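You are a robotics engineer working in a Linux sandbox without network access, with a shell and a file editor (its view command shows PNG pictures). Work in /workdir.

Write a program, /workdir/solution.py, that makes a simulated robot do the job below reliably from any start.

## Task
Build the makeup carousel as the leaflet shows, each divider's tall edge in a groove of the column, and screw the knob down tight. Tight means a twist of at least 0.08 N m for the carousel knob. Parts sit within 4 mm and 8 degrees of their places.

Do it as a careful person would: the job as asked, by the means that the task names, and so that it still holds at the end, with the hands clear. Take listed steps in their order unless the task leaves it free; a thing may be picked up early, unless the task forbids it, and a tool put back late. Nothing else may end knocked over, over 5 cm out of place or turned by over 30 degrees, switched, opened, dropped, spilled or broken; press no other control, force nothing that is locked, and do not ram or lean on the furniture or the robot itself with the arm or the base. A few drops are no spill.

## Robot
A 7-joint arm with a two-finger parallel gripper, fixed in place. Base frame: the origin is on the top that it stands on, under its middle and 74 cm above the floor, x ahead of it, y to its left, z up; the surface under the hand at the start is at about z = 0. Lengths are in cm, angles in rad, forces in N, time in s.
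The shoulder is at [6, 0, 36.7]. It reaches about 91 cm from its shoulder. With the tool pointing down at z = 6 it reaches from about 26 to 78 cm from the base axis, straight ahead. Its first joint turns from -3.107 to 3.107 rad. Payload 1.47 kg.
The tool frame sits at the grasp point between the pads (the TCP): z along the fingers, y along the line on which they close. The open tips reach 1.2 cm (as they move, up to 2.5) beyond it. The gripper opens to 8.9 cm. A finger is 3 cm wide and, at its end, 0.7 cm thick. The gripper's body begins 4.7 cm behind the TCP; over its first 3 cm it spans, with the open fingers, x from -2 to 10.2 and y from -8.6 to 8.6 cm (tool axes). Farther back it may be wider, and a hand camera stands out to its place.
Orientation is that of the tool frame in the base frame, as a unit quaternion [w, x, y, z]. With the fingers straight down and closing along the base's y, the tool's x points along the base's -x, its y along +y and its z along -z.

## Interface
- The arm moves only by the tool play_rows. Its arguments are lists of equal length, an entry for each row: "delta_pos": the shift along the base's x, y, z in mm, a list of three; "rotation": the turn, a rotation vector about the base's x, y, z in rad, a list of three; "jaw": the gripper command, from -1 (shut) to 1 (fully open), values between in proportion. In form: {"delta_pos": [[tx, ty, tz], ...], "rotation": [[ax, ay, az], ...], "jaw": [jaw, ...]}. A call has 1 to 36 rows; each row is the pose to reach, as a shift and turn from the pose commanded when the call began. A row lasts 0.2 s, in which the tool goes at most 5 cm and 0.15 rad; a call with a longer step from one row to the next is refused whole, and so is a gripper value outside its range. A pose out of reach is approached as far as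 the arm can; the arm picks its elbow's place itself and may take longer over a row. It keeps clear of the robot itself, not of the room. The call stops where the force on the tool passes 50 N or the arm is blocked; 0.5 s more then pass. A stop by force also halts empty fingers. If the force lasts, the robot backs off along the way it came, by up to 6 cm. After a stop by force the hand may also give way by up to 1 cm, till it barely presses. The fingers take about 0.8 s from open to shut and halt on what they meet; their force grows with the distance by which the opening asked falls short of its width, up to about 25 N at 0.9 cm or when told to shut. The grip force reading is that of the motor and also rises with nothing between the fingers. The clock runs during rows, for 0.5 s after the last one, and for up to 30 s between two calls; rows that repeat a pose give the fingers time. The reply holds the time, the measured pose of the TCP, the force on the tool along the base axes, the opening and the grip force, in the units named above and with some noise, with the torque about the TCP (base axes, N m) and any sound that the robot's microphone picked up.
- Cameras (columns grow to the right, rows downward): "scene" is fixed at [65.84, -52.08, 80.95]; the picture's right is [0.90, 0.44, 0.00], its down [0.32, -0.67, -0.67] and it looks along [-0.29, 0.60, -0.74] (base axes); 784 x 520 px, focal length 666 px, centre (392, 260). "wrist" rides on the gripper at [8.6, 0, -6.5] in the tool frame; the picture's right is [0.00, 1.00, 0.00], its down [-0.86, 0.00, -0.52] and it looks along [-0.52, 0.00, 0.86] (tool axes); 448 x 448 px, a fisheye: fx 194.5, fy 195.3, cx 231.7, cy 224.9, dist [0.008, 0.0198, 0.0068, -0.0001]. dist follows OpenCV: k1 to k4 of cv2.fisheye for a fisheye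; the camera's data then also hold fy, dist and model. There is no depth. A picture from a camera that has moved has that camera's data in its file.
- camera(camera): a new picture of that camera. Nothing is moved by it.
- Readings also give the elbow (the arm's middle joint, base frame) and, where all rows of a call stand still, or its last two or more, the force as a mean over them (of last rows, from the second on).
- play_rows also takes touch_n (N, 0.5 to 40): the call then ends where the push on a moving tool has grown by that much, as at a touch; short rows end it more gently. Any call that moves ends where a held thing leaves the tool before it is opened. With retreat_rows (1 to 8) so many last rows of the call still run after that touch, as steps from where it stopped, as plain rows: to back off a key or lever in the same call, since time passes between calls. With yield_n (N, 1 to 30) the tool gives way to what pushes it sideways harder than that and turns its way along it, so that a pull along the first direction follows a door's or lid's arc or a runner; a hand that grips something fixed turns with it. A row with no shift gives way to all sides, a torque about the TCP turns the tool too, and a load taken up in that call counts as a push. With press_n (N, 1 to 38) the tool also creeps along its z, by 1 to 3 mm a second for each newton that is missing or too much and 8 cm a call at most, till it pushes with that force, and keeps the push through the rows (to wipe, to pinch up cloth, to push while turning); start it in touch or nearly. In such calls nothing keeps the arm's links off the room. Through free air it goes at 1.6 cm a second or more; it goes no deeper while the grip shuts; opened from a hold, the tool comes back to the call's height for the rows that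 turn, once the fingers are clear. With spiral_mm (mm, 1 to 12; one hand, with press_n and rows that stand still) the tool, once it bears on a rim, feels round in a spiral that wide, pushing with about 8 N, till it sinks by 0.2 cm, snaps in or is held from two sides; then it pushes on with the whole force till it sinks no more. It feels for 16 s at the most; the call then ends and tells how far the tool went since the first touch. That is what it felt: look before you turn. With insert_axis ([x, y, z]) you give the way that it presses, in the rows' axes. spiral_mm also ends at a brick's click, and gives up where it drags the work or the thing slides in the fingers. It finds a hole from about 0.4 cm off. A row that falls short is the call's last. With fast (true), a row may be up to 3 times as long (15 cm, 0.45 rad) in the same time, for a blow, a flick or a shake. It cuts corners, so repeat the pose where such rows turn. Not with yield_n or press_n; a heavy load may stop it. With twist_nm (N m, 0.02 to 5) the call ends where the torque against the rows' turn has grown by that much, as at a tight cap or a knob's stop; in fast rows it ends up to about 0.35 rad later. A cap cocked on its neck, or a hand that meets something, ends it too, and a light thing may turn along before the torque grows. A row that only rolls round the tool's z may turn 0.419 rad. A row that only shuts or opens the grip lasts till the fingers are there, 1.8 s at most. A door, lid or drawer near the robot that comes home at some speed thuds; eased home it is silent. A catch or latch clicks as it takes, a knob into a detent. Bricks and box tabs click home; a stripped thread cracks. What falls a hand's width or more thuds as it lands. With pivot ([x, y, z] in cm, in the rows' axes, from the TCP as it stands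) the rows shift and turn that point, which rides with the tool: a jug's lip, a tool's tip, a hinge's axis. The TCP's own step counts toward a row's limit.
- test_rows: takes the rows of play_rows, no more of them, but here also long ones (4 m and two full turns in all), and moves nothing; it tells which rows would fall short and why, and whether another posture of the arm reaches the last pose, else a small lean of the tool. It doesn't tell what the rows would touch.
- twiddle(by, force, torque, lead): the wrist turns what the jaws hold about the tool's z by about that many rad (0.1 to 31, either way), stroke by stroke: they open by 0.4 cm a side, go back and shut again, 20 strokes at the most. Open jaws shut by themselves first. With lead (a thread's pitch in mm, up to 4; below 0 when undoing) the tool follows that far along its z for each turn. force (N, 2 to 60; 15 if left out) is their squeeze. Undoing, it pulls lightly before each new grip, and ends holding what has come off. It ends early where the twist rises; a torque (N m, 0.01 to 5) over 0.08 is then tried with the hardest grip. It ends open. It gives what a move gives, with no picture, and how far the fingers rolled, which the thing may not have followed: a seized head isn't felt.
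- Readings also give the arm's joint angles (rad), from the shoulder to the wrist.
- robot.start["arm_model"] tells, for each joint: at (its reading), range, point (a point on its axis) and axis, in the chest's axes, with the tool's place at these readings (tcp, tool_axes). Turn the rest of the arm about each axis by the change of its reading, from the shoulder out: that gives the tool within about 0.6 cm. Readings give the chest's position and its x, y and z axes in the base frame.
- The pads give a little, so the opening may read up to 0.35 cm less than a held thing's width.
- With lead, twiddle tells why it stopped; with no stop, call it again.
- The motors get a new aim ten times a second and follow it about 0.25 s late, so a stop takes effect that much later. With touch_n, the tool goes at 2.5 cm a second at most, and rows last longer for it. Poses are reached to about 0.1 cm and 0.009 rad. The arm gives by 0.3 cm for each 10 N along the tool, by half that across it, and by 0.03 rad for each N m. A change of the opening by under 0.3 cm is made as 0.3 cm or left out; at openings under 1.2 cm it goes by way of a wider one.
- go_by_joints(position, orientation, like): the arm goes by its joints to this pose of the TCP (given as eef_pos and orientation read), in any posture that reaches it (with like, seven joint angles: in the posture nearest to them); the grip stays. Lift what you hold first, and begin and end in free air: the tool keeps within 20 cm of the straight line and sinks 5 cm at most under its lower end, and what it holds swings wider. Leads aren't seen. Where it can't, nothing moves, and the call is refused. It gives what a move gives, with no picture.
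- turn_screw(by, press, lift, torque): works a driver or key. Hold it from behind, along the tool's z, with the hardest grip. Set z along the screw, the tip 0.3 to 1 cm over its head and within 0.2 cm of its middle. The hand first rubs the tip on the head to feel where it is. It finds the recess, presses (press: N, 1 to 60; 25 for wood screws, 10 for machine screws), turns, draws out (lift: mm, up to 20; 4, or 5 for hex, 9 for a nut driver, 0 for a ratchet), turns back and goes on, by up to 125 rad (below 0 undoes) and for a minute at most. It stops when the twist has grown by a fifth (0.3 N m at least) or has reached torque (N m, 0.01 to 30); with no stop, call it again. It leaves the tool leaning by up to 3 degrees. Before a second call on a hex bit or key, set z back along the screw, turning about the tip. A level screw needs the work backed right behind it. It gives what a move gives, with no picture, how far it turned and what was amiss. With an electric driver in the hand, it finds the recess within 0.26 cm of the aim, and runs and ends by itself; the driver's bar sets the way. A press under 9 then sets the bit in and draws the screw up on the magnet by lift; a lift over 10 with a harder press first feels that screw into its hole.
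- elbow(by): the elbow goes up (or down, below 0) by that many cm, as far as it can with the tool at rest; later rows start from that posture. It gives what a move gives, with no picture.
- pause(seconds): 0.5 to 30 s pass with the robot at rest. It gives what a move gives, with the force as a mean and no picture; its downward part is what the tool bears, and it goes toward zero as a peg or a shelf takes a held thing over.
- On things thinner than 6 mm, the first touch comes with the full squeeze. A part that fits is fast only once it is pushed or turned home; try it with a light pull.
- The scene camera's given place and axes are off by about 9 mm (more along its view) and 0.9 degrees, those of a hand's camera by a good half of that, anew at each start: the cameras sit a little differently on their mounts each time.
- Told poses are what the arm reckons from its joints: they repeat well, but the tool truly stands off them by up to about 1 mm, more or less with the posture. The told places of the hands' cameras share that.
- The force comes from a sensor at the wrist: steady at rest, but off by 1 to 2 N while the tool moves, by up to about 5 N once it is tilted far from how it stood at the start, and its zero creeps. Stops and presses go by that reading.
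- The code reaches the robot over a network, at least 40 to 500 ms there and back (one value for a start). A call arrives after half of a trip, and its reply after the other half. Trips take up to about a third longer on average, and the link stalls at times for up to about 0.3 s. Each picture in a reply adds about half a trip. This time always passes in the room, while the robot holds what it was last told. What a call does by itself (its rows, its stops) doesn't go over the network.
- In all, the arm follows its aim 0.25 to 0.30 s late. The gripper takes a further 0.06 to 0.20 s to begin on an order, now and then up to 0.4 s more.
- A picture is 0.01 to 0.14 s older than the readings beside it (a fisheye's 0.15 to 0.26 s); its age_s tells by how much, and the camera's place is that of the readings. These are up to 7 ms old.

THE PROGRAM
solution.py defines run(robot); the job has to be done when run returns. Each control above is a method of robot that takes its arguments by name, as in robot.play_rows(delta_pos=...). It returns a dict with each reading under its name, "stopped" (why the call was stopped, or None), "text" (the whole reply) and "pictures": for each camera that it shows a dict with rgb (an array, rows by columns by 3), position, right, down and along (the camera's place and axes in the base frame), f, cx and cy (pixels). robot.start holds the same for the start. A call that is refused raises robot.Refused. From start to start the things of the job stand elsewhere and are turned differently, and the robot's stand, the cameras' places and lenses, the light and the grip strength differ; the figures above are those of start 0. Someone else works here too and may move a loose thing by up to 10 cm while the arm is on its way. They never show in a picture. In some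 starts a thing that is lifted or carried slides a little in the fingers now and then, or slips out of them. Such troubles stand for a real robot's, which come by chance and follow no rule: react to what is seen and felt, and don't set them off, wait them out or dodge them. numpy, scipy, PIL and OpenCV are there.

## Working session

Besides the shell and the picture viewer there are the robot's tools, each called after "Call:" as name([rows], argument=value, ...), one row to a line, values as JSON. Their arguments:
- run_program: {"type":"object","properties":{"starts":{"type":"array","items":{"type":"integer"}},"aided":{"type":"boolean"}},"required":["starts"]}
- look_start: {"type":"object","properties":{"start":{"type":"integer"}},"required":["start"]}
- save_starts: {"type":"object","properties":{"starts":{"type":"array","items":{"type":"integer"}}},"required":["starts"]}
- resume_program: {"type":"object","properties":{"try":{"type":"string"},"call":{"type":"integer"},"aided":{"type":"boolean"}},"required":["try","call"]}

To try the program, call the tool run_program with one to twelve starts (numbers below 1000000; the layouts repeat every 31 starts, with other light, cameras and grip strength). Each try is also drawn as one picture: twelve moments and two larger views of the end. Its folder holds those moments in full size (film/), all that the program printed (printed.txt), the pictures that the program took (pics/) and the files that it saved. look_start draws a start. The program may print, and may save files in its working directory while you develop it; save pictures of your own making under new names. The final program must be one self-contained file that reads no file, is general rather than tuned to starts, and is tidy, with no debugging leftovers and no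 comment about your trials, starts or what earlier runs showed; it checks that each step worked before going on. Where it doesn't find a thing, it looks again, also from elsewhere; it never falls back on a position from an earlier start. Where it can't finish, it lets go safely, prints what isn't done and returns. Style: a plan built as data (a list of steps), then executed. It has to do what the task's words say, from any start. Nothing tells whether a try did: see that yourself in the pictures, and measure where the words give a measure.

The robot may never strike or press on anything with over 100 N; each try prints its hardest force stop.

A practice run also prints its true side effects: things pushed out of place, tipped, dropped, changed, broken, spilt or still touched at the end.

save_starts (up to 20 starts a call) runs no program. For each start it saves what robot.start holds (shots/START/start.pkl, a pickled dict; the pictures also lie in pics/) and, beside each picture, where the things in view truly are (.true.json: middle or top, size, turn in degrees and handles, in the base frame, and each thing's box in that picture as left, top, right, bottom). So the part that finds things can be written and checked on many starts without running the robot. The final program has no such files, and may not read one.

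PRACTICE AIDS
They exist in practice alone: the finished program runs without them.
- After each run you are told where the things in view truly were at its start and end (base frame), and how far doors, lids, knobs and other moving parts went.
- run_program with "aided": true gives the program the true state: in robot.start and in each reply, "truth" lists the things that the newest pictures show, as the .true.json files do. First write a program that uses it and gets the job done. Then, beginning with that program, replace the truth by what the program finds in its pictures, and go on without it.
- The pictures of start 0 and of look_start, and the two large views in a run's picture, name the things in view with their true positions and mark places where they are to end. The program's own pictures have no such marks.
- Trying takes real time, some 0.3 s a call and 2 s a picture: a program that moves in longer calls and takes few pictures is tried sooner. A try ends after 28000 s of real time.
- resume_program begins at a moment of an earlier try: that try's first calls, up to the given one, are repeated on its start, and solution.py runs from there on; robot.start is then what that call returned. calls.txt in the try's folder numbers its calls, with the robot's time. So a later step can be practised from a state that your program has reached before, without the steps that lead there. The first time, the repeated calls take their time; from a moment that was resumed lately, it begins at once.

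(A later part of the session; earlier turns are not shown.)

```bash
cd /workdir; cat runs/017_start1/notes.txt; cat runs/017_start1/calls.txt | tail -30; wc -l src/*.py
```

```text
[18 t35 p5] rough [ 0.617  0.586  0.438 -0.007 -0.001  0.006] 0.9373549883990719
[27 t56 p8] fine [ 0.598  0.547  0.566 -0.006 -0.     0.005] 0.8851224105461394 [48.15 -9.81  0.  ] [48.14 -9.78  0.  ]
[36 t79 p11] stock [('large dish', [28.8, 4.7, 1.4]), ('column', [42.6, 20.8, 5.0]), ('divider', [34.0, -26.6, 5.4]), ('divider', [43.8, -28.1, 5.4]), ('divider', [38.9, -27.3, 5.4]), ('small dish', [63.1, -32.4, 1.2]), ('knob', [27.0, -17.5, 1.6])]
[36 t79 p11] STEP put the large dish over the rod
[36 t79 p11] grasp large dish ((2.9796159881375295), ((0.0014712631266789178), 1, 0))
[41 t94 p12] examine large dish [0.01 0.1  0.  ] 0.97
[41 t94 p12]    exact [28.84  4.78  0.  ] [0.01 0.01 0.  ] 1.0
[44 t100 p13] hover [ 0.03 -0.17  0.  ] 0.95
[46 t105 p13] gripped 0.49 [-0.02 -0.02 -0.03]
[47 t107 p13] draw out 0.0 0.0
[50 t113 p14] held large dish [-0.   -9.34  3.49] [-0.06  0.    0.4 ]
[50 t113 p14] carousel foot [ 0.   -0.01  0.  ] 0.96 0.96
[50 t113 p14]    tip [-0.02  0.07  0.  ] 0.88
[53 t117 p15] held large dish [ 0.01 -9.34  3.46] [ 0.01  0.   -0.03]
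[60 t129 p15] entry 0 13.08
[61 t136 p15] seat 1.46
[63 t139 p15] STEP put the column over the rod
[63 t139 p15] grasp column ((3.0), ((0.5175964136259883), 1, 0))
[67 t148 p16] examine column [-0.05  0.01  0.  ] 0.88
[67 t148 p16]    exact [42.48 20.82  0.  ] [-0.02 -0.01  0.  ] 0.99
[70 t152 p17] hover [ 0.09 -0.01  0.  ] 0.85
[72 t157 p17] gripped 3.96 [ 0.01 -0.02 -0.03]
[73 t159 p17] draw out 0.0 0.0
[74 t161 p17]    << play_rows heard: thud | stopped in row 7: the held thing left the tool; the commanded pose is now the measured one
[74 t161 p17] TROUBLE the arm was stopped on its way (stopped in row 7: the held thing left the tool; the commanded pose is now the measured one)
47 106.9 s play_rows
48 111.9 s play_rows
49 112.9 s play_rows
50 113.1 s camera
51 116.4 s play_rows
52 117.4 s play_rows
53 117.7 s camera
54 119.0 s play_rows
55 120.2 s play_rows
56 121.3 s play_rows
57 122.5 s play_rows
58 123.7 s play_rows
59 124.9 s play_rows
60 128.8 s play_rows
61 135.9 s play_rows
62 137.3 s play_rows
63 139.1 s play_rows
64 140.5 s play_rows
65 147.5 s play_rows
66 148.4 s play_rows
67 148.7 s camera
68 151.2 s play_rows
69 152.2 s play_rows
70 152.4 s camera
71 155.9 s play_rows
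72 157.3 s play_rows
73 159.2 s play_rows
74 161.3 s play_rows
75 162.2 s play_rows
76 162.5 s camera
   94 src/a_base.py
   62 src/b_parts.py
   66 src/c_view.py
  167 src/d_fit.py
   72 src/e_search.py
  141 src/f_arm.py
   61 src/g_room.py
  263 src/h_job.py
  191 src/i_build.py
 1117 total
```

```bash
cd /workdir; cat src/a_base.py src/b_parts.py src/c_view.py
```

```text
"""Builds the makeup carousel: large dish, column, three dividers, small dish, knob.

Everything is found with the wrist camera, whose mount is first calibrated on the round parts.
Lengths are in cm, angles in rad, forces in N. A part's frame has its origin in the middle of its
underside and z up; a divider's origin is the lower end of its tall edge, with x along the plate.
"""
import itertools
from dataclasses import dataclass

import cv2
import numpy as np
from scipy import ndimage
from scipy.optimize import least_squares
from scipy.spatial.transform import Rotation

UP = np.array([0.0, 0.0, 1.0])
SHOULDER = np.array([6.0, 0.0, 36.7])


class Trouble(Exception):
    """Something did not turn out as intended."""


# ---------------------------------------------------------------- geometry

def wrap(angle):
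    return (angle + np.pi) % (2 * np.pi) - np.pi


def heading(angle):
    return np.array([np.cos(angle), np.sin(angle), 0.0])


def turn(vector):
    return Rotation.from_rotvec(vector).as_matrix()


def turn_between(first, second):
    return Rotation.from_matrix(second @ first.T).as_rotvec()


def flat(vector):
    return float(np.hypot(vector[0], vector[1]))


def bearing(point):
    return np.arctan2(point[1] - SHOULDER[1], point[0] - SHOULDER[0])


def pointing_down(yaw, pitch=0.0):
    """Tool axes with x along yaw; a positive pitch swings the fingers toward x."""
    return turn(UP * yaw) @ np.diag([1.0, -1.0, -1.0]) @ turn([0, pitch, 0])


def circle(radius, height, count=72):
    """Points and anticlockwise tangents of a level circle round the z axis."""
    angles = np.arange(count) * 2 * np.pi / count
    spokes = np.c_[np.cos(angles), np.sin(angles), np.zeros(count)]
    return spokes * radius + UP * height, np.cross(UP, spokes)


class Pose:
    def __init__(self, position=(0, 0, 0), axes=None):
        self.p = np.array(position, float)
        self.R = np.eye(3) if axes is None else np.array(axes, float)

    @staticmethod
    def upright(x, y, z=0.0, yaw=0.0):
        return Pose([x, y, z], turn(UP * yaw))

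    @property
    def yaw(self):
        """Direction of x over the table, taken from y so that a pitch leaves it alone."""
        return np.arctan2(self.R[1, 1], self.R[0, 1]) - np.copysign(np.pi / 2, self.R[2, 2])

    def __matmul__(self, other):
        return Pose(self.p + self.R @ other.p, self.R @ other.R)

    def __call__(self, points):
        return np.asarray(points, float) @ self.R.T + self.p

    def inverse(self):
        return Pose(-self.R.T @ self.p, self.R.T)

    def shifted(self, shift):
        return Pose(self.p + shift, self.R)

    def at_height(self, z):
        return Pose([self.p[0], self.p[1], z], self.R)

    def nudged(self, six):
        """This pose after a shift and a turn, both given in its own axes."""
        return self @ Pose(six[:3], turn(six[3:6]))


# ---------------------------------------------------------------- the parts

@dataclass(eq=False)
class Part:
    name: str
    colour: str
    corners: np.ndarray     # of its convex hull
    radius: float = 0.0     # of its top edge, if it is round
    height: float = 0.0

    @property
    def middle(self):
        return (self.corners.min(0) + self.corners.max(0)) / 2


def round_part(name, colour, *rings):
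    corners = np.vstack([circle(radius, height, 36)[0] for radius, height in rings])
    return Part(name, colour, corners, *rings[-1])


def flat_part(name, colour, profile, thickness):
    corners = np.array([(x, y, z) for x, z in profile for y in (-thickness / 2, thickness / 2)])
    return Part(name, colour, corners, height=corners[:, 2].max())


FOOT = round_part("foot", "gold", (7.55, 0), (7.55, 0.6))
LARGE_DISH = round_part("large dish", "white", (9.5, 0), (9.5, 2.8))
COLUMN = round_part("column", "gold", (2.0, 0), (2.0, 10))
SMALL_DISH = round_part("small dish", "white", (6.1, 0), (6.1, 2.4))
KNOB = round_part("knob", "gold", (1.15, 0), (1.5, 1.3), (1.5, 3.0), (1.2, 3.3))
DIVIDER = flat_part("divider", "pink", [(0, 0), (8.2, 0), (8.2, 5.0), (8.0, 6.1), (7.5, 7.1), (6.7, 7.9),
                                        (5.7, 8.45), (2.5, 9.6), (0, 9.6)], 0.4)
LEAFLET = Part("leaflet", "white", np.array([(0, -21, 0), (0, 21, 0), (13.4, 21, 26.5), (13.4, -21, 26.5)]))

ROD_TIP = round_part("rod", "steel", (0.3, 14.3))
GROOVES = np.radians([0, 120, -120])
SLOT_FLOOR = 0.6        # of the block in which the dividers stand


def box_points(low, high):
    ticks = [np.linspace(a, b, int(np.ceil((b - a) / 2.2)) + 1) for a, b in zip(low, high)]
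    return np.stack(np.meshgrid(*ticks), -1).reshape(-1, 3)


def finger_points(width):
    """The tip, the root and the links of one finger at that opening, in the tool's frame."""
    half, back = width / 2, 1.25 * (width / 8.9) ** 3
    return [box_points([-1.5, half, 0.5 - back], [1.5, half + 0.7, 2.45 - back]),
            box_points([-1.5, half, -2.5 - back], [1.5, half + 1.5, 0.6 - back]),
            box_points([-1.8, half, -6], [1.8, max(half + 4.2, 5), -2.2 - back])]


def hand_points(width):
    """Points that fill the fingers, the gripper, the camera and the wrist, in the tool's frame."""
    finger = np.vstack(finger_points(width))
    return np.vstack([finger, finger * [1, -1, 1],
                      box_points([-3.5, -5.5, -13], [3.5, 5.5, -4.7]),
                      box_points([-5.5, -2.5, -13], [-3.5, 2.5, -8]),
                      box_points([4, -3, -11], [12, 3, -5.3]),
                      box_points([-4.5, -4.5, -25], [4.5, 4.5, -15])])


# ---------------------------------------------------------------- pictures

def ramp(values, low, high):
    return np.clip((values - low) / (high - low), 0, 1).astype(np.float32)


class View:
    """One wrist picture: its fisheye geometry and how much each pixel has the parts' colours."""

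    def __init__(self, picture, tool, width, mount):
        self.tool, self.width = tool, width
        self.told = Pose(picture["position"], np.c_[picture["right"], picture["down"], picture["along"]])
        self.focal = np.array([picture["f"], picture["fy"]])
        self.centre = np.array([picture["cx"], picture["cy"]])
        self.lens = np.r_[picture["dist"][::-1], 1.0]
        self.rgb = rgb = picture["rgb"].astype(np.float32)
        self.light = (rgb / 255) ** 2.2

        # The gripper's grey body at the picture's lower edge serves as the white reference.
        logs = np.log(cv2.GaussianBlur(rgb, (0, 0), 0.7) + 4)
        logs -= np.median(logs[420:436, 190:260], axis=(0, 1))
        red, yellow = logs[..., 0] - logs[..., 1], logs[..., 1] - logs[..., 2]
        self.glare = ramp(rgb[..., 0], 243, 252)
        gold = ramp(yellow - red, 0.08, 0.22)
        beside_gold = cv2.dilate(cv2.blur(gold, (3, 3)), np.ones((15, 15), np.uint8))
        self.shades = {
            "pink": ramp(red - yellow, 0.12, 0.32),
            "gold": np.maximum(gold, self.glare * beside_gold),
            "white": ramp(abs(red) + abs(yellow), 0.22, 0.12) * ramp(logs.mean(2), -0.55, -0.3),
        }
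        self.use_mount(mount)

    def use_mount(self, mount):
        """Corrects the camera's told place, and marks the pixels that the hand leaves clear."""
        self.camera = self.told.nudged(mount)
        hand = np.zeros(self.glare.shape, np.uint8)
        for points, side in itertools.product(finger_points(self.width), (1, -1)):
            hull = cv2.convexHull(np.round(self.pixels(self.tool(points * [1, side, 1]))).astype(np.int32))
            cv2.fillConvexPoly(hand, hull, 1)
        rows, columns = np.indices(hand.shape)
        self.clear = (np.hypot(rows - 223.5, columns - 223.5) < 217) & (rows < 335)
        self.clear &= cv2.dilate(hand, np.ones((5, 5), np.uint8)) == 0

    def pixels(self, points):
        local = (np.asarray(points, float) - self.camera.p) @ self.camera.R
        off_axis = np.hypot(local[..., 0], local[..., 1]) + 1e-9
        angle = np.arctan2(off_axis, local[..., 2])
        scale = angle * np.polyval(self.lens, angle ** 2) / off_axis
        return local[..., :2] * scale[..., None] * self.focal + self.centre

    def rays(self, pixels):
        plane = (np.asarray(pixels, float) - self.centre) / self.focal
        angle = bent = np.linalg.norm(plane, axis=-1, keepdims=True) + 1e-9
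        for _ in range(12):
            angle = bent / np.polyval(self.lens, angle ** 2)
        return np.concatenate([plane * np.sin(angle) / bent, np.cos(angle)], -1) @ self.camera.R.T

    def sample(self, image, points):
        """The image's values at these points of the room; NaN where they are out of sight."""
        u, v = np.moveaxis(self.pixels(points), -1, 0)
        return ndimage.map_coordinates(np.where(self.clear, image, np.nan), [v, u], order=1, cval=np.nan)

    def shade(self, part):
        return self.shades[part.colour]
```

```bash
cd /workdir; cat src/d_fit.py src/e_search.py
```

```text
# ---------------------------------------------------------------- fitting shapes to pictures

@dataclass
class Edges:
    """Points of a model, and where a picture shows the edges that belong to them."""
    view: View
    points: np.ndarray
    found: np.ndarray
    normals: np.ndarray

    def misfit(self, pose):
        return ((self.view.pixels(pose(self.points)) - self.found) * self.normals).sum(1)


def find_edges(view, image, pose, points, tangents, reach):
    """The steepest outward fall (in a colour image: change) within reach pixels of each point."""
    at = view.pixels(pose(points))
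    normals = (view.pixels(pose(points + 0.01 * tangents)) - at)[:, ::-1] * [-1, 1]
    normals /= np.linalg.norm(normals, axis=1, keepdims=True) + 1e-12
    steps = np.arange(-reach - 1, reach + 1.01, 0.25)
    probes = (at[:, None] + steps[:, None] * normals[:, None]).astype(np.float32)
    slope = 4 * ndimage.gaussian_filter1d(cv2.remap(image, probes, None, cv2.INTER_CUBIC), 2, axis=1, order=1)
    slope = np.linalg.norm(slope, axis=2) if image.ndim == 3 else -slope
    peak = np.argmax(slope[:, 4:-4], axis=1) + 4
    before, top, after = (slope[np.arange(len(at)), peak + k] for k in (-1, 0, 1))
    offset = steps[peak] + 0.125 * (before - after) / np.minimum(before - 2 * top + after, -1e-9)
    good = (top >= np.maximum(before, after)) & (top > max(0.25 * np.percentile(top, 70), 0.006))
    good &= view.sample(view.glare, pose(points)) >= 0
    return Edges(view, points[good], (at + offset[:, None] * normals)[good], normals[good])


def outline(view, part, pose):
    """Points and tangents, in the part's frame, along its silhouette."""
    sights = pose(part.corners) - view.camera.p
    ahead = sights.mean(0) / np.linalg.norm(sights.mean(0))
    right = np.cross(ahead, [0.6, 0.7, 0.39])
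    plane = sights @ np.c_[right, np.cross(ahead, right)] / (sights @ ahead)[:, None]
    ring = part.corners[cv2.convexHull(100 * plane.astype(np.float32), clockwise=True, returnPoints=False)[:, 0]]
    sides = np.roll(ring, -1, axis=0) - ring
    lengths = np.linalg.norm(view.pixels(pose(ring + sides)) - view.pixels(pose(ring)), axis=1)
    marks = np.arange(0.5, 80) / 80 * lengths.sum()
    side = np.searchsorted(np.cumsum(lengths), marks)
    share = 1 - (np.cumsum(lengths)[side] - marks) / lengths[side]
    return ring[side] + share[:, None] * sides[side], sides[side] / np.linalg.norm(sides[side], axis=1)[:, None]


def sliding(pose, x):
    """The ways in which a thing can move on the table."""
    return Pose(pose.p + [x[0], x[1], 0], turn(UP * x[2]) @ pose.R)


def fit(gather, pose, reaches, freedom=sliding):
    """Moves a pose onto the edges that gather(pose, reach) finds; also gives their share that fits."""
    share = 0.0
    for reach in reaches:
        found = gather(pose, reach)
        if sum(len(edges.points) for edges in found) < 8:
            return pose, 0.0

        def misfit(x):
            moved = freedom(pose, x)
            return np.concatenate([edges.misfit(moved) + x[3] for edges in found] + [x * [0.1, 0.1, 0.5, 1]])

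        result = least_squares(misfit, np.zeros(4), loss="cauchy", f_scale=0.2 * reach, max_nfev=15)
        pose, share = freedom(pose, result.x), np.mean(abs(result.fun) < 0.6)
    return pose, share


def fit_outline(views, part, pose, reaches=(8, 4, 2), freedom=sliding):
    def gather(pose, reach):
        return [find_edges(view, view.shade(part), pose, *outline(view, part, pose), reach) for view in views]
    return fit(gather, pose, reaches, freedom)[0]


def likeness(views, part, pose):
    """1 where the part's colour fills its silhouette and ends there, 0 or less where nothing shows."""
    scores = []
    for view in views:
        shape = np.zeros(view.clear.shape, np.uint8)
        corners = view.pixels(pose(outline(view, part, pose)[0]))
        cv2.fillPoly(shape, [np.round(corners * 16).astype(np.int32)], 1, shift=4)
        near, far = (cv2.dilate(shape, np.ones((size, size), np.uint8)) for size in (3, 9))
        body, border = (shape > 0) & view.clear, (far > near) & view.clear
        if body.sum() > 0.4 * shape.sum() and border.any():
            scores.append(view.shade(part)[body].mean() - view.shade(part)[border].mean())
    return np.mean(scores) if scores else 0.0


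def rim_edges(view, part, pose, reach):
    """Edges of a round part's top rim, where that stands out against what lies below."""
    points, tangents = circle(part.radius, part.height, 90 if part.radius > 3 else 30)
    if part.colour == "white":
        usable = ((pose.inverse()(view.camera.p) - points) * np.cross(tangents, UP)).sum(1) < 0
    else:
        usable = ~(view.sample(view.glare, pose(points * [0.95, 0.95, 1])) > 0.5) | (part is not FOOT)
    channel = view.light[..., 1 if part.colour == "gold" else 2].copy()
    return find_edges(view, channel, pose, points[usable], tangents[usable], reach)


def fit_rim(view, part, pose, reaches=(3, 1.5)):
    return fit(lambda pose, reach: [rim_edges(view, part, pose, reach)], pose, reaches)


def column_marks():
    """Points and tangents along the column's top rim and the sides of its grooves; one is along x."""
    rim, along_rim = circle(COLUMN.radius, COLUMN.height, 60)
    sides = np.array([(r, y, COLUMN.height) for r in np.linspace(1.05, 1.85, 8) for y in (-0.23, 0.23)])
    points = np.vstack([rim[2:19], sides])
    tangents = np.vstack([along_rim[2:19], np.tile([1.0, 0, 0], (len(sides), 1))])
    turns = [turn(UP * angle).T for angle in GROOVES]
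    return np.vstack([points @ each for each in turns]), np.vstack([tangents @ each for each in turns])


def fit_column(view, pose):
    """The column's exact place and the direction of its grooves, seen from above."""
    if pose.p[2] < 1:
        spoke = np.array([(r, 0, COLUMN.height) for r in np.linspace(1.1, 1.8, 6)])
        tries = [sliding(pose, [0, 0, angle]) for angle in np.arange(-1.05, 1.05, 0.05)]
        spokes = np.vstack([spoke @ turn(UP * angle).T for angle in GROOVES])
        pose = min(tries, key=lambda guess: np.nansum(view.sample(view.rgb[..., 1], guess(spokes))))
    return fit(lambda pose, reach: [find_edges(view, view.light, pose, *column_marks(), reach)], pose, (2.5, 1.5, 1.5))


def calibrate(views, marks, mount, reaches, trust):
    """The camera mount with which round marks stand at the same places in all views.

    marks: (part, pose, the views that show it); trust: how firmly the given mount is kept.
    Gives the mount, the marks' poses and the share of the edges that fit.
    """
    x = np.r_[mount, np.ravel([[*pose.p[:2], 0] for _, pose, _ in marks])]

    def unpack(x):
        for view in views:
            view.camera = view.told.nudged(x[:6])
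        return [Pose([px, py, 0]) for px, py, _ in x[6:].reshape(-1, 3)]

    def misfit(x):
        gaps = [edges.misfit(pose) + blur for pose, blur, seen in zip(unpack(x), x[8::3], found) for edges in seen]
        return np.concatenate(gaps + [x[8::3], (x[:6] - mount) * trust * [1, 1, 1, 50, 50, 50]])

    for reach in reaches:
        found = [[find_edges(view, view.shade(part), pose, *outline(view, part, pose), reach) if reach > 3
                  else rim_edges(view, part, pose, reach) for view in seen_in]
                 for (part, _, seen_in), pose in zip(marks, unpack(x))]
        result = least_squares(misfit, x, loss="cauchy", f_scale=0.15 * reach, x_scale="jac", max_nfev=20)
        x = result.x
    for view in views:
        view.use_mount(x[:6])
    return x[:6], unpack(x), np.mean(abs(result.fun) < 0.5)


def find_hole(view, expected):
    """The ray to the middle of the dark hole that lies near the expected point, or None."""
    column, row = np.round(view.pixels(expected)).astype(int)
    grey = view.light.mean(2)
    smooth = ndimage.gaussian_filter(grey, 1.2)
    floor = cv2.morphologyEx(smooth, cv2.MORPH_CLOSE, cv2.getStructuringElement(cv2.MORPH_ELLIPSE, (21, 21)))
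    rows, columns = np.indices(grey.shape)
    depth = (1 - smooth / (floor + 1e-4)) * (np.hypot(rows - row, columns - column) < 30)
    depth *= cv2.blur(view.shades["white"], (21, 21)) > 0.5
    if depth.max() < 0.35:
        return None
    labels, _ = ndimage.label(depth > depth.max() / 2)
    hole = ndimage.binary_dilation(labels == labels.flat[depth.argmax()], iterations=2)
    return view.rays(ndimage.center_of_mass(np.clip(depth - 0.3 * depth.max(), 0, None) * hole)[::-1])


# ---------------------------------------------------------------- searching the table

GRID_STEP = 0.4


def table_map(views, part, centre, span, height):
    """A grid over the table, and per view how much each of its points has the part's colour."""
    ticks = np.arange(-span, span, GRID_STEP)
    grid = np.stack(np.meshgrid(ticks + centre[0], ticks + centre[1], [height]), -1)[:, :, 0]
    return grid, np.ma.masked_invalid([view.sample(view.shade(part), grid) for view in views])


def blobs(views, part, centre, span, height):
    """Middle, long direction and area of each patch in which most views see the part's colour."""
    grid, seen = table_map(views, part, centre, span, height)
    agreed = (seen.mean(0).filled(0) > 0.75) & (seen.count(0) >= min(2, len(views)))
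    labels, count = ndimage.label(agreed, np.ones((3, 3)))
    for label in range(1, count + 1):
        points = grid[labels == label][:, :2]
        if len(points) >= 5:
            long_way = np.linalg.eigh(np.cov(points.T))[1][:, 1]
            yield points.mean(0), np.arctan2(long_way[1], long_way[0]), len(points) * GRID_STEP ** 2


def round_guesses(views, part, centre, span, base=0.0):
    """Upright poses at the places where a disc of the part's size and colour stands out best."""
    grid, seen = table_map(views, part, centre, span, base + part.height / 2)
    distance = GRID_STEP * np.hypot(*np.mgrid[-32:33, -32:33])
    body = (distance > part.radius - 4.3) & (distance < 0.9 * part.radius)
    border = (distance > part.radius + 1) & (distance < part.radius + 2.5)
    colour = np.ma.masked_where(seen.count(0) < min(2, len(views)), seen.mean(0))
    score = (cv2.filter2D(colour.filled(0), -1, body / body.sum(), borderType=cv2.BORDER_CONSTANT)
             - cv2.filter2D(colour.filled(0.5), -1, border / border.sum()))
    peaks = (score == ndimage.maximum_filter(score, 9)) & (score > 0.25)
    return [Pose([x, y, base]) for x, y, _ in grid[peaks][np.argsort(-score[peaks])[:6]]]


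def divider_guesses(views, centre, span):
    for middle, direction, area in blobs(views, DIVIDER, centre, span, 5.0):
        if area < 25:
            for yaw in (direction, direction + np.pi):
                yield Pose.upright(*middle, SLOT_FLOOR, yaw) @ Pose([-4.1, 0, 0])


def best_matches(views, part, guesses):
    """The guesses, fitted, that look like the part: best first, and one for each place."""
    fitted = [fit_outline(views, part, guess) for guess in guesses]
    matches = []
    for score, pose in sorted(((likeness(views, part, pose), pose) for pose in fitted), key=lambda pair: -pair[0]):
        if score > 0.45 and all(flat(pose(part.middle) - other(part.middle)) > 3 for other in matches):
            matches.append(pose)
    return matches


def find_leaflet(views, centre, span):
    """Finds the leaflet by its lower edge: white behind it, bare table before it and beside it."""
    grid, seen = table_map(views, LEAFLET, centre, span, 1.0)
    white = (seen.mean(0) - 0.5).filled(0).astype(np.float32)
    y, x = GRID_STEP * np.mgrid[-72:73, -72:73]
    best = (-np.inf, None)
    for yaw in np.arange(0, 2 * np.pi, 0.05):
        behind, beside = x * np.cos(yaw) + y * np.sin(yaw), abs(y * np.cos(yaw) - x * np.sin(yaw))
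        face = (beside < 20.5) & (behind > 0.5) & (behind < 4)
        front = (beside < 21) & (behind < -0.5) & (behind > -3)
        ends = (beside > 22) & (beside < 27) & (behind > 0) & (behind < 3)
        kernel = face / face.sum() - 0.6 * front / front.sum() - 0.4 * ends / ends.sum()
        score = cv2.filter2D(white, -1, kernel.astype(np.float32), borderType=cv2.BORDER_CONSTANT)
        if score.max() > best[0]:
            best = (score.max(), Pose.upright(*grid[np.unravel_index(score.argmax(), score.shape)][:2], 0, yaw))
    return best[1] if best[0] > 0.55 else None
```

```bash
cd /workdir; cat src/f_arm.py src/g_room.py src/h_job.py
```

```text
# ---------------------------------------------------------------- the arm

WRIST_LENGTH, WRIST_OFFSET, WRIST_REACH = 24.7, 7.6, 64.2
NEAREST_WRIST = 21.5    # from the shoulder's axis
MAX_TWIST = 2.9         # of the tool's x from the direction away from the base


def twist_of(tool):
    return wrap(tool.yaw - bearing(tool.p))


def overreach(tool):
    """How far a pose lies outside the arm's range: above 0 too far out, below 0 too near."""
    to_shoulder = SHOULDER - (tool.p - WRIST_LENGTH * tool.R[:, 2])
    along = to_shoulder @ tool.R[:, 2]
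    across = np.linalg.norm(to_shoulder - along * tool.R[:, 2]) - WRIST_OFFSET
    return max(np.hypot(along, across) - WRIST_REACH, 0) + min(flat(to_shoulder) - NEAREST_WRIST, 0)


def within_reach(tool):
    for _ in range(4):
        tool = tool.shifted(-overreach(tool) * heading(bearing(tool.p)))
    return tool


def blend(start, goal, share):
    return Pose(start.p + share * (goal.p - start.p), turn(share * turn_between(start.R, goal.R)) @ start.R)


def eased(distance, angle, step):
    """Shares of a way, one for each row, that start and end gently."""
    count = int(np.ceil(1.6 * max(distance / step, angle / 0.135, 0.6)))
    return (1 - np.cos(np.pi * np.arange(1, count + 1) / count)) / 2


def line(start, goal, step):
    angle = np.linalg.norm(turn_between(start.R, goal.R))
    return [blend(start, goal, share) for share in eased(np.linalg.norm(goal.p - start.p), angle, step)]


def crossing(start, goal, height, step):
    """A level way from over one pose to over another that keeps the last joint within its range."""
    twists = np.array([twist_of(start), twist_of(goal)])
    leans = [Pose(axes=turn(-UP * pose.yaw) @ pose.R) for pose in (start, goal)]
    nearest = min(flat(start.p - SHOULDER), flat(goal.p - SHOULDER), 30)
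    swing = abs(twists[1] - twists[0]) + 1.3 * abs(wrap(bearing(goal.p) - bearing(start.p)))
    swing += np.linalg.norm(turn_between(leans[0].R, leans[1].R))
    poses = []
    for share in [0, *eased(1.2 * flat(goal.p - start.p), swing, step)]:
        point = start.p + share * (goal.p - start.p)
        point += heading(bearing(point)) * max(nearest - flat(point - SHOULDER), 0)
        axes = turn(UP * (bearing(point) + np.interp(share, [0, 1], twists))) @ blend(*leans, share).R
        poses.append(within_reach(Pose(point, axes).at_height(height)))
    return poses


class Arm:
    """The robot's controls in terms of poses. Rows count from the commanded pose, which is tracked."""

    def __init__(self, robot):
        self.robot = robot
        self.reading = robot.start
        self.aim = self.pose
        self.jaw = 1.0
        self.mount = np.zeros(6)
        self.told_camera = self.pose.inverse() @ self.view(robot.start).told

    @property
    def pose(self):
        w, x, y, z = self.reading["orientation"]
        return Pose(self.reading["eef_pos"], Rotation.from_quat([x, y, z, w]).as_matrix())

    @property
    def width(self):
        return self.reading["width"]

    @property
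    def camera(self):
        """Where the camera sits in the tool's frame."""
        return self.told_camera.nudged(self.mount).p

    def look(self):
        self.play([self.aim])
        return self.view(self.robot.camera(camera="wrist"))

    def view(self, reply):
        return View(reply["pictures"]["wrist"], self.pose, self.width, self.mount)

    def play(self, poses, **options):
        """Runs through the poses, one a row; tells whether the tool got to the last one."""
        while poses:
            turns = [turn_between(self.aim.R, pose.R) for pose in poses[:36]]
            turns = list(itertools.takewhile(lambda vector: np.linalg.norm(vector) < 3, turns))
            batch, poses = poses[:len(turns)], poses[len(turns):]
            self.reading = self.robot.play_rows(
                delta_pos=[(10 * (pose.p - self.aim.p)).tolist() for pose in batch],
                rotation=[vector.tolist() for vector in turns], jaw=[self.jaw] * len(batch), **options)
            self.aim = batch[-1]
            if self.reading["stopped"] or np.linalg.norm(self.pose.p - self.aim.p) > 1:
                self.aim = self.pose
                return False
        return True

    def move(self, goal, step=3.0):
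        if not self.play(line(self.aim, goal, step)):
            raise Trouble(f"the arm was stopped ({self.reading['stopped']})")

    def feel(self, shift, force, step=0.4):
        """Goes straight on until it meets that force; tells whether it did."""
        start, goal = self.aim, self.aim.shifted(shift)
        count = int(np.ceil(np.linalg.norm(shift) / step))
        if self.play([blend(start, goal, (row + 1) / count) for row in range(count)], touch_n=force):
            return False
        on_line = blend(start, goal, (self.pose.p - start.p) @ shift / (shift @ shift))
        if np.linalg.norm(on_line.p - self.pose.p) < 0.3:
            self.aim = on_line
        return True

    def settle(self, point, target, axes, tolerance=0.025):
        """Brings a point of the tool's frame over a target more exactly than one move does."""
        goal = Pose(target - axes @ point, axes)
        self.move(goal, 1.5)
        for _ in range(8):
            error = (target - self.pose(point)) * [1, 1, 0]
            if flat(error) < tolerance:
                return
            goal = goal.shifted(0.4 * error)
            self.play([goal.shifted(0.3 * UP), goal])

    def open_to(self, width):
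        self.jaw = float(np.clip(width / 4.45 - 1, -1, 1))
        self.play([self.aim])

    def jump(self, goal):
        """Goes by the joints, ending with the elbow straight over the line to the tool."""
        x, y, z, w = Rotation.from_matrix(goal.R).as_quat()
        self.reading = self.robot.go_by_joints(position=goal.p.tolist(), orientation=[w, x, y, z],
                                               like=[bearing(goal.p), 0, 0, 2, 0, 1.2, -twist_of(goal)])
        self.aim = self.pose


# ---------------------------------------------------------------- what stands where

@dataclass(eq=False)
class Thing:
    part: Part
    pose: Pose

    @property
    def middle(self):
        return self.pose(self.part.middle)

    def gap(self, points):
        local = self.pose.inverse()(points)
        if self.part.radius:
            return cylinder_gap(local, self.part.corners[:, 0].max(), self.part.height)
        return box_gap(local, self.part.corners.min(0), self.part.corners.max(0))


def outside(excess):
    return np.linalg.norm(np.maximum(excess, 0), axis=-1) + np.minimum(excess.max(-1), 0)


def box_gap(points, low, high):
    return outside(np.maximum(low - points, points - high))


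def cylinder_gap(points, radius, height):
    return outside(np.c_[np.hypot(points[:, 0], points[:, 1]) - radius, abs(points[:, 2] - height / 2) - height / 2])


class Room:
    """The things that the hand has to keep clear of."""

    def __init__(self):
        self.leaflet = None
        self.foot = None
        self.loose = []
        self.built = []     # with poses relative to the foot

    def carousel(self):
        return [Thing(FOOT, self.foot)] + [Thing(thing.part, self.foot @ thing.pose) for thing in self.built]

    def clearance(self, points, without=()):
        gaps = [box_gap(points, [-14.3, -13.3, 6.8], [14.3, 22.3, 10.2]),
                cylinder_gap(points - [6, 0, 0], 8, 45)]
        if self.leaflet is not None:
            behind, beside, height = self.leaflet.inverse()(points).T
            gaps.append(outside(np.c_[0.45 * height - 0.89 * behind, abs(beside) - 21, height - 26.5]))
            gaps.append(21 - behind)
        if self.foot is not None and FOOT not in without:
            gaps.append(cylinder_gap(points - self.foot.p, 0.8, ROD_TIP.height))
            gaps += [thing.gap(points) for thing in self.carousel()]
        gaps += [thing.gap(points) for thing in self.loose if thing not in without]
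        return np.min(gaps)

    def has_space_for(self, part, pose):
        """Rules out drawings on the leaflet, and pieces of the robot or of other things."""
        others = [thing for thing in self.loose if thing.part is part] + [FOOT] * (part is FOOT)
        return self.clearance(pose([part.middle]), others) > (0.3 if part.colour == "pink" else 1.0)


# ---------------------------------------------------------------- looking and handling

SURVEY_HEIGHT, SIGHT_HEIGHT = 40.0, 18.5
CLEAR_HEIGHT = ROD_TIP.height + 1.6     # whatever travels stays above this
PAD = 1.4                               # from the TCP to the middle of the pads


@dataclass
class Grip:
    """How a part is taken: where the pads' middle goes, the opening before and the width after."""
    offset: float
    height: float
    opening: float
    width: float


GRIPS = {
    LARGE_DISH: Grip(9.35, 1.7, 2.4, 0.44),
    COLUMN: Grip(0.0, 8.1, 6.4, 3.96),
    DIVIDER: Grip(3.6, 7.7, 2.2, 0.40),
    SMALL_DISH: Grip(5.95, 1.7, 2.4, 0.56),
    KNOB: Grip(0.0, 2.3, 5.4, 2.96),
}


def grasp_pose(thing, yaw, side, pitch):
    grip, axes = GRIPS[thing.part], pointing_down(yaw, pitch)
    across = thing.pose.R[:, 0] if thing.part is DIVIDER else side * axes[:, 1]
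    pads = thing.pose.p + grip.offset * across + UP * (grip.height + 1.5 * abs(np.sin(pitch)) * (grip.height < 2))
    return Pose(pads - PAD * axes[:, 2], axes)


class Worker:
    """Finds, takes and carries things."""

    def __init__(self, robot):
        self.arm = Arm(robot)
        self.room = Room()
        self.held = None    # with its pose in the tool's frame
        scene = robot.start["pictures"]["scene"]
        self.workplace = scene["position"] - np.array(scene["along"]) * scene["position"][2] / scene["along"][2]

    # -- moving

    def body(self):
        points = hand_points(self.arm.width)
        return points if self.held is None else np.vstack([points, self.held.pose(self.held.part.corners)])

    def travel(self, goal):
        """Up, across at the lowest height that is clear, and down to the goal."""
        start, goal, body = self.arm.aim, within_reach(goal), self.body()
        step = 4.0 if self.held is None else 3.0
        lowest = max(pose.p[2] + max(CLEAR_HEIGHT - pose(body)[:, 2].min(), 0) for pose in (start, goal))
        for height in np.arange(lowest, max(lowest + 1, 46), 2.5):
            way = crossing(start, goal, height, step)
            if min(self.room.clearance(pose(body)) for pose in way) > 1.2:
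                break
        if not self.arm.play(line(start, way[0], step) + way + line(way[-1], goal, step)):
            raise Trouble(f"the arm was stopped on its way ({self.arm.reading['stopped']})")

    def free_pose(self, pose):
        """The pose, brought within reach and raised until the hand is clear there."""
        body = self.body()
        while self.room.clearance(within_reach(pose)(body)) < 1.2 and pose.p[2] < SURVEY_HEIGHT:
            pose = pose.shifted(UP)
        return within_reach(pose)

    def sight_pose(self, point, axes, height):
        """The tool's pose with the camera straight over the point."""
        return self.free_pose(Pose(point - axes @ self.arm.camera, axes).at_height(height))

    def look_from(self, pose):
        self.travel(pose)
        return self.arm.look()

    # -- finding

    def twists(self):
        return np.array([2.1, 0, -2.1]) * np.copysign(1, twist_of(self.arm.aim))

    def station(self, point, height):
        away = np.clip(flat(point - SHOULDER), 34, 50 if self.room.leaflet is None else 64)
        return (SHOULDER + away * heading(bearing(point))) * [1, 1, 0] + UP * height

    def survey(self, point, height=SURVEY_HEIGHT):
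        """Three views from round a point."""
        centre = self.station(point, height)
        yaws = bearing(centre) + self.twists()
        return [self.look_from(self.free_pose(Pose(centre + 4 * heading(yaw), pointing_down(yaw)))) for yaw in yaws]

    def stations(self):
        """Places from which to look over the table, the likeliest first."""
        centre = self.station(self.workplace, 0)
        outward, sideways = heading(bearing(centre)), heading(bearing(centre) + np.pi / 2)
        return [centre + 18 * shift for shift in (0, sideways - outward / 2, -sideways - outward / 2, outward)]

    def spot(self, views, part, span=55, base=0.0):
        """Poses at which these views show the part loose on the table."""
        centre = np.mean([view.tool.p for view in views], axis=0)
        guesses = divider_guesses(views, centre, span) if part is DIVIDER else round_guesses(views, part, centre, span, base)
        return [pose for pose in best_matches(views, part, guesses) if self.room.has_space_for(part, pose)]

    def take_stock(self, views, parts):
        """Brings the list of loose things up to date for those of the parts that the views show."""
        for part in parts:
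            poses = self.spot_dividers(views) if part is DIVIDER else self.spot(views, part)[:1]
            if poses:
                self.room.loose = [thing for thing in self.room.loose if thing.part is not part]
                self.room.loose += [Thing(part, pose) for pose in poses]

    def spot_dividers(self, views):
        """From afar they merge into one pink patch, so each patch gets a survey of its own."""
        centre = np.mean([view.tool.p for view in views], axis=0)
        patches = sorted(blobs(views, DIVIDER, centre, 55, 5.0), key=lambda blob: -blob[2])
        points = [np.r_[middle, 0] for middle, _, _ in patches]
        points = [point for point in points if self.room.has_space_for(DIVIDER, Pose(point))]
        if not points:
            return []
        near = np.mean([point for point in points if flat(point - points[0]) < 13], axis=0)
        return self.spot(self.survey(near, 26), DIVIDER, 25)

    def get_bearings(self):
        """Finds the leaflet and the foot, calibrates the camera over the foot and finds the other parts."""
        arm, room = self.arm, self.room
        arm.move(arm.aim.at_height(SURVEY_HEIGHT), 4)
        first = self.station(self.workplace, SURVEY_HEIGHT)
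        self.travel(Pose(first, turn(UP * (bearing(first) - bearing(arm.aim.p))) @ arm.aim.R))
        yaw = bearing(first) + self.twists()[0]
        arm.jump(Pose(first + 4 * heading(yaw), pointing_down(yaw)))
        for station in self.stations():
            views = self.survey(station)
            room.leaflet = room.leaflet or find_leaflet(views, station, 60)
            feet = self.spot(views, FOOT)
            if feet and self.calibrate(views, feet[0]):
                break
        else:
            raise Trouble("the foot was not found")
        for station in [None, room.foot.p, *self.stations()[1:]]:
            missing = self.missing()
            if missing:
                self.take_stock(views if station is None else self.survey(station), missing)
        note("stock", [(t.part.name, np.round(t.middle, 1).tolist()) for t in room.loose])  #dev

    def missing(self):
        known = [thing.part for thing in self.room.loose + self.room.built]
        return [part for part in GRIPS if known.count(part) < (3 if part is DIVIDER else 1)]

    def calibrate(self, views, foot):
        """Works out the camera's mount from the foot, its rod and the dishes; tells whether all agrees."""
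        arm, room = self.arm, self.room
        room.foot = foot
        marks = [(FOOT, foot)] + [(part, pose) for part in (LARGE_DISH, SMALL_DISH) for pose in self.spot(views, part)[:1]]
        twists = self.twists()
        axes = [pointing_down(bearing(foot.p) + twist) for twist in twists]
        middling = [self.look_from(self.sight_pose(foot.p - 5 * axes[0][:, 0], axes[0], 30)),
                    self.look_from(self.sight_pose(foot.p + 3 * axes[0][:, 0], axes[0], 21))]
        seen = views + middling
        arm.mount, (room.foot, *_), share = calibrate(seen, [(*mark, seen) for mark in marks], arm.mount, (14, 8, 4, 2, 1.5), 0.3)
        note("rough", np.round(arm.mount, 3), share)  #dev
        close = [self.look_from(self.sight_pose(room.foot.p, each, SIGHT_HEIGHT)) for each in axes]
        marks = [(FOOT, room.foot, middling + close), (ROD_TIP, room.foot, close)]
        arm.mount, (room.foot, tip), share = calibrate(seen + close, marks, arm.mount, (3, 2, 1.5), 1.0)
        note("fine", np.round(arm.mount, 3), share, np.round(room.foot.p, 2), np.round(tip.p, 2))  #dev
        views += middling
        return share > 0.7 and min(likeness([view], FOOT, room.foot) for view in close) > 0.6

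    def examine(self, view, thing):
        """The thing's exact pose from a view from above, or None if it isn't there any more."""
        pose = fit_outline([view], thing.part, thing.pose)
        note("examine", thing.part.name, np.round(pose.p - thing.pose.p, 2), round(likeness([view], thing.part, pose), 2))  #dev
        if likeness([view], thing.part, pose) < 0.5:
            return None
        if thing.part is DIVIDER:
            return pose
        exact, share = fit_column(view, pose) if thing.part is COLUMN else fit_rim(view, thing.part, pose)
        note("   exact", np.round(exact.p, 2), np.round(exact.p - pose.p, 2), round(share, 2))  #dev
        return exact if share > 0.6 else None

    def search(self, part):
        """Looks for a part anew: first round where it was last seen, then all over the table."""
        last = [thing.middle for thing in self.room.loose if thing.part is part]
        self.room.loose = [thing for thing in self.room.loose if thing.part is not part]
        for station in last[:1] + self.stations():
            self.take_stock(self.survey(station, 34), [part])
            if any(thing.part is part for thing in self.room.loose):
                return
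        raise Trouble(f"the {part.name} was not found")

    # -- taking

    def choose_grasp(self, thing):
        """(yaw, side, pitch) of the grasp that is within reach and leaves the hand the most room."""
        hand = hand_points(GRIPS[thing.part].opening)
        yaws = [thing.pose.yaw + np.pi] if thing.part is DIVIDER else bearing(thing.pose.p) + np.linspace(-2.6, 2.6, 27)
        sides = (1, -1) if thing.part.colour == "white" else (1,)
        best = (0.2, None)
        for pitches in ((0,), (-0.15, 0.15), (-0.3, 0.3), (-0.45, 0.45)):
            for choice in itertools.product(yaws, sides, pitches):
                tool = grasp_pose(thing, *choice)
                if abs(twist_of(tool)) < MAX_TWIST and not overreach(tool) and not overreach(tool.shifted(4 * UP)):
                    room = min(self.room.clearance(tool.shifted(rise * UP)(hand), [thing]) for rise in (0, 4, 8))
                    score = min(room, 3) - 0.1 * abs(twist_of(tool)) - 3 * abs(choice[2])
                    best = max(best, (score, choice), key=lambda pair: pair[0])
            if best[0] > 1:
                break
        note("grasp", thing.part.name, best)  #dev
        if best[1] is None:
            raise Trouble(f"there is no way to take the {thing.part.name}")
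        return best[1]

    def take(self, part):
        """Finds the part, makes sure of its place from right above, grips it and lifts it."""
        arm, room, grip = self.arm, self.room, GRIPS[part]
        if not any(thing.part is part for thing in room.loose):
            self.search(part)
        thing = min((thing for thing in room.loose if thing.part is part), key=lambda thing: flat(thing.middle - SHOULDER))
        yaw, side, pitch = self.choose_grasp(thing)
        arm.open_to(grip.opening)
        pose = self.examine(self.look_from(self.sight_pose(thing.middle, pointing_down(yaw, pitch), SIGHT_HEIGHT)), thing)
        if pose is None:
            self.search(part)
            raise Trouble(f"the {part.name} was no longer where it had been")
        thing.pose = pose
        tool = grasp_pose(thing, pose.yaw + np.pi if part is DIVIDER else yaw, side, pitch)
        above = tool.shifted(UP * (part.height + 3.2 - grip.height))
        view = self.look_from(above)
        again = fit_outline([view], part, pose)
        note("hover", np.round(again.p - pose.p, 2), round(likeness([view], part, pose), 2))  #dev
        if flat(again.p - pose.p) > 0.4 or likeness([view], part, pose) < 0.35:
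            raise Trouble(f"the {part.name} has moved")
        if arm.feel(tool.p - arm.aim.p, 4):
            raise Trouble(f"the fingers met something on the way to the {part.name}")
        arm.open_to(0)
        note("gripped", arm.width, np.round(arm.pose.p - tool.p, 2))  #dev
        if abs(arm.width - grip.width) > 0.22:
            raise Trouble(f"the fingers did not close on the {part.name}")
        room.loose.remove(thing)
        self.held = Thing(part, arm.pose.inverse() @ Pose(pose.p + tool.R[:, 1] * ((arm.pose.p - tool.p) @ tool.R[:, 1]), pose.R))
        arm.move(arm.aim.shifted(2.2 * UP), 0.6)
        self.draw_out()

    def draw_out(self):
        """Moves a part that lay under something sideways until the way up is free."""
        start, body = self.arm.aim, self.body()
        for distance, angle in itertools.product(np.arange(0, 14, 1.5), np.arange(0, 2 * np.pi, np.pi / 8)):
            goal = start.shifted(distance * heading(angle))
            rising = min(self.room.clearance(goal.shifted(rise * UP)(body)) for rise in range(2, 12, 2))
            if rising > min(1.2, 0.8 + distance) and not overreach(goal) and (
                    not distance or min(self.room.clearance(pose(body)) for pose in line(start, goal, 2)) > 0.3):
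                note("draw out", distance, angle)  #dev
                return self.arm.move(goal, 1.5) if distance else None

    def check_grip(self):
        if abs(self.arm.width - GRIPS[self.held.part].width) > 0.25:
            raise Trouble(f"the {self.held.part.name} slipped out of the fingers")

    def release(self):
        """Opens the fingers and draws them up, clear of the part."""
        self.arm.open_to(GRIPS[self.held.part].opening)
        self.held = None
        self.arm.move(self.arm.aim.shifted(4 * UP), 1.5)
```

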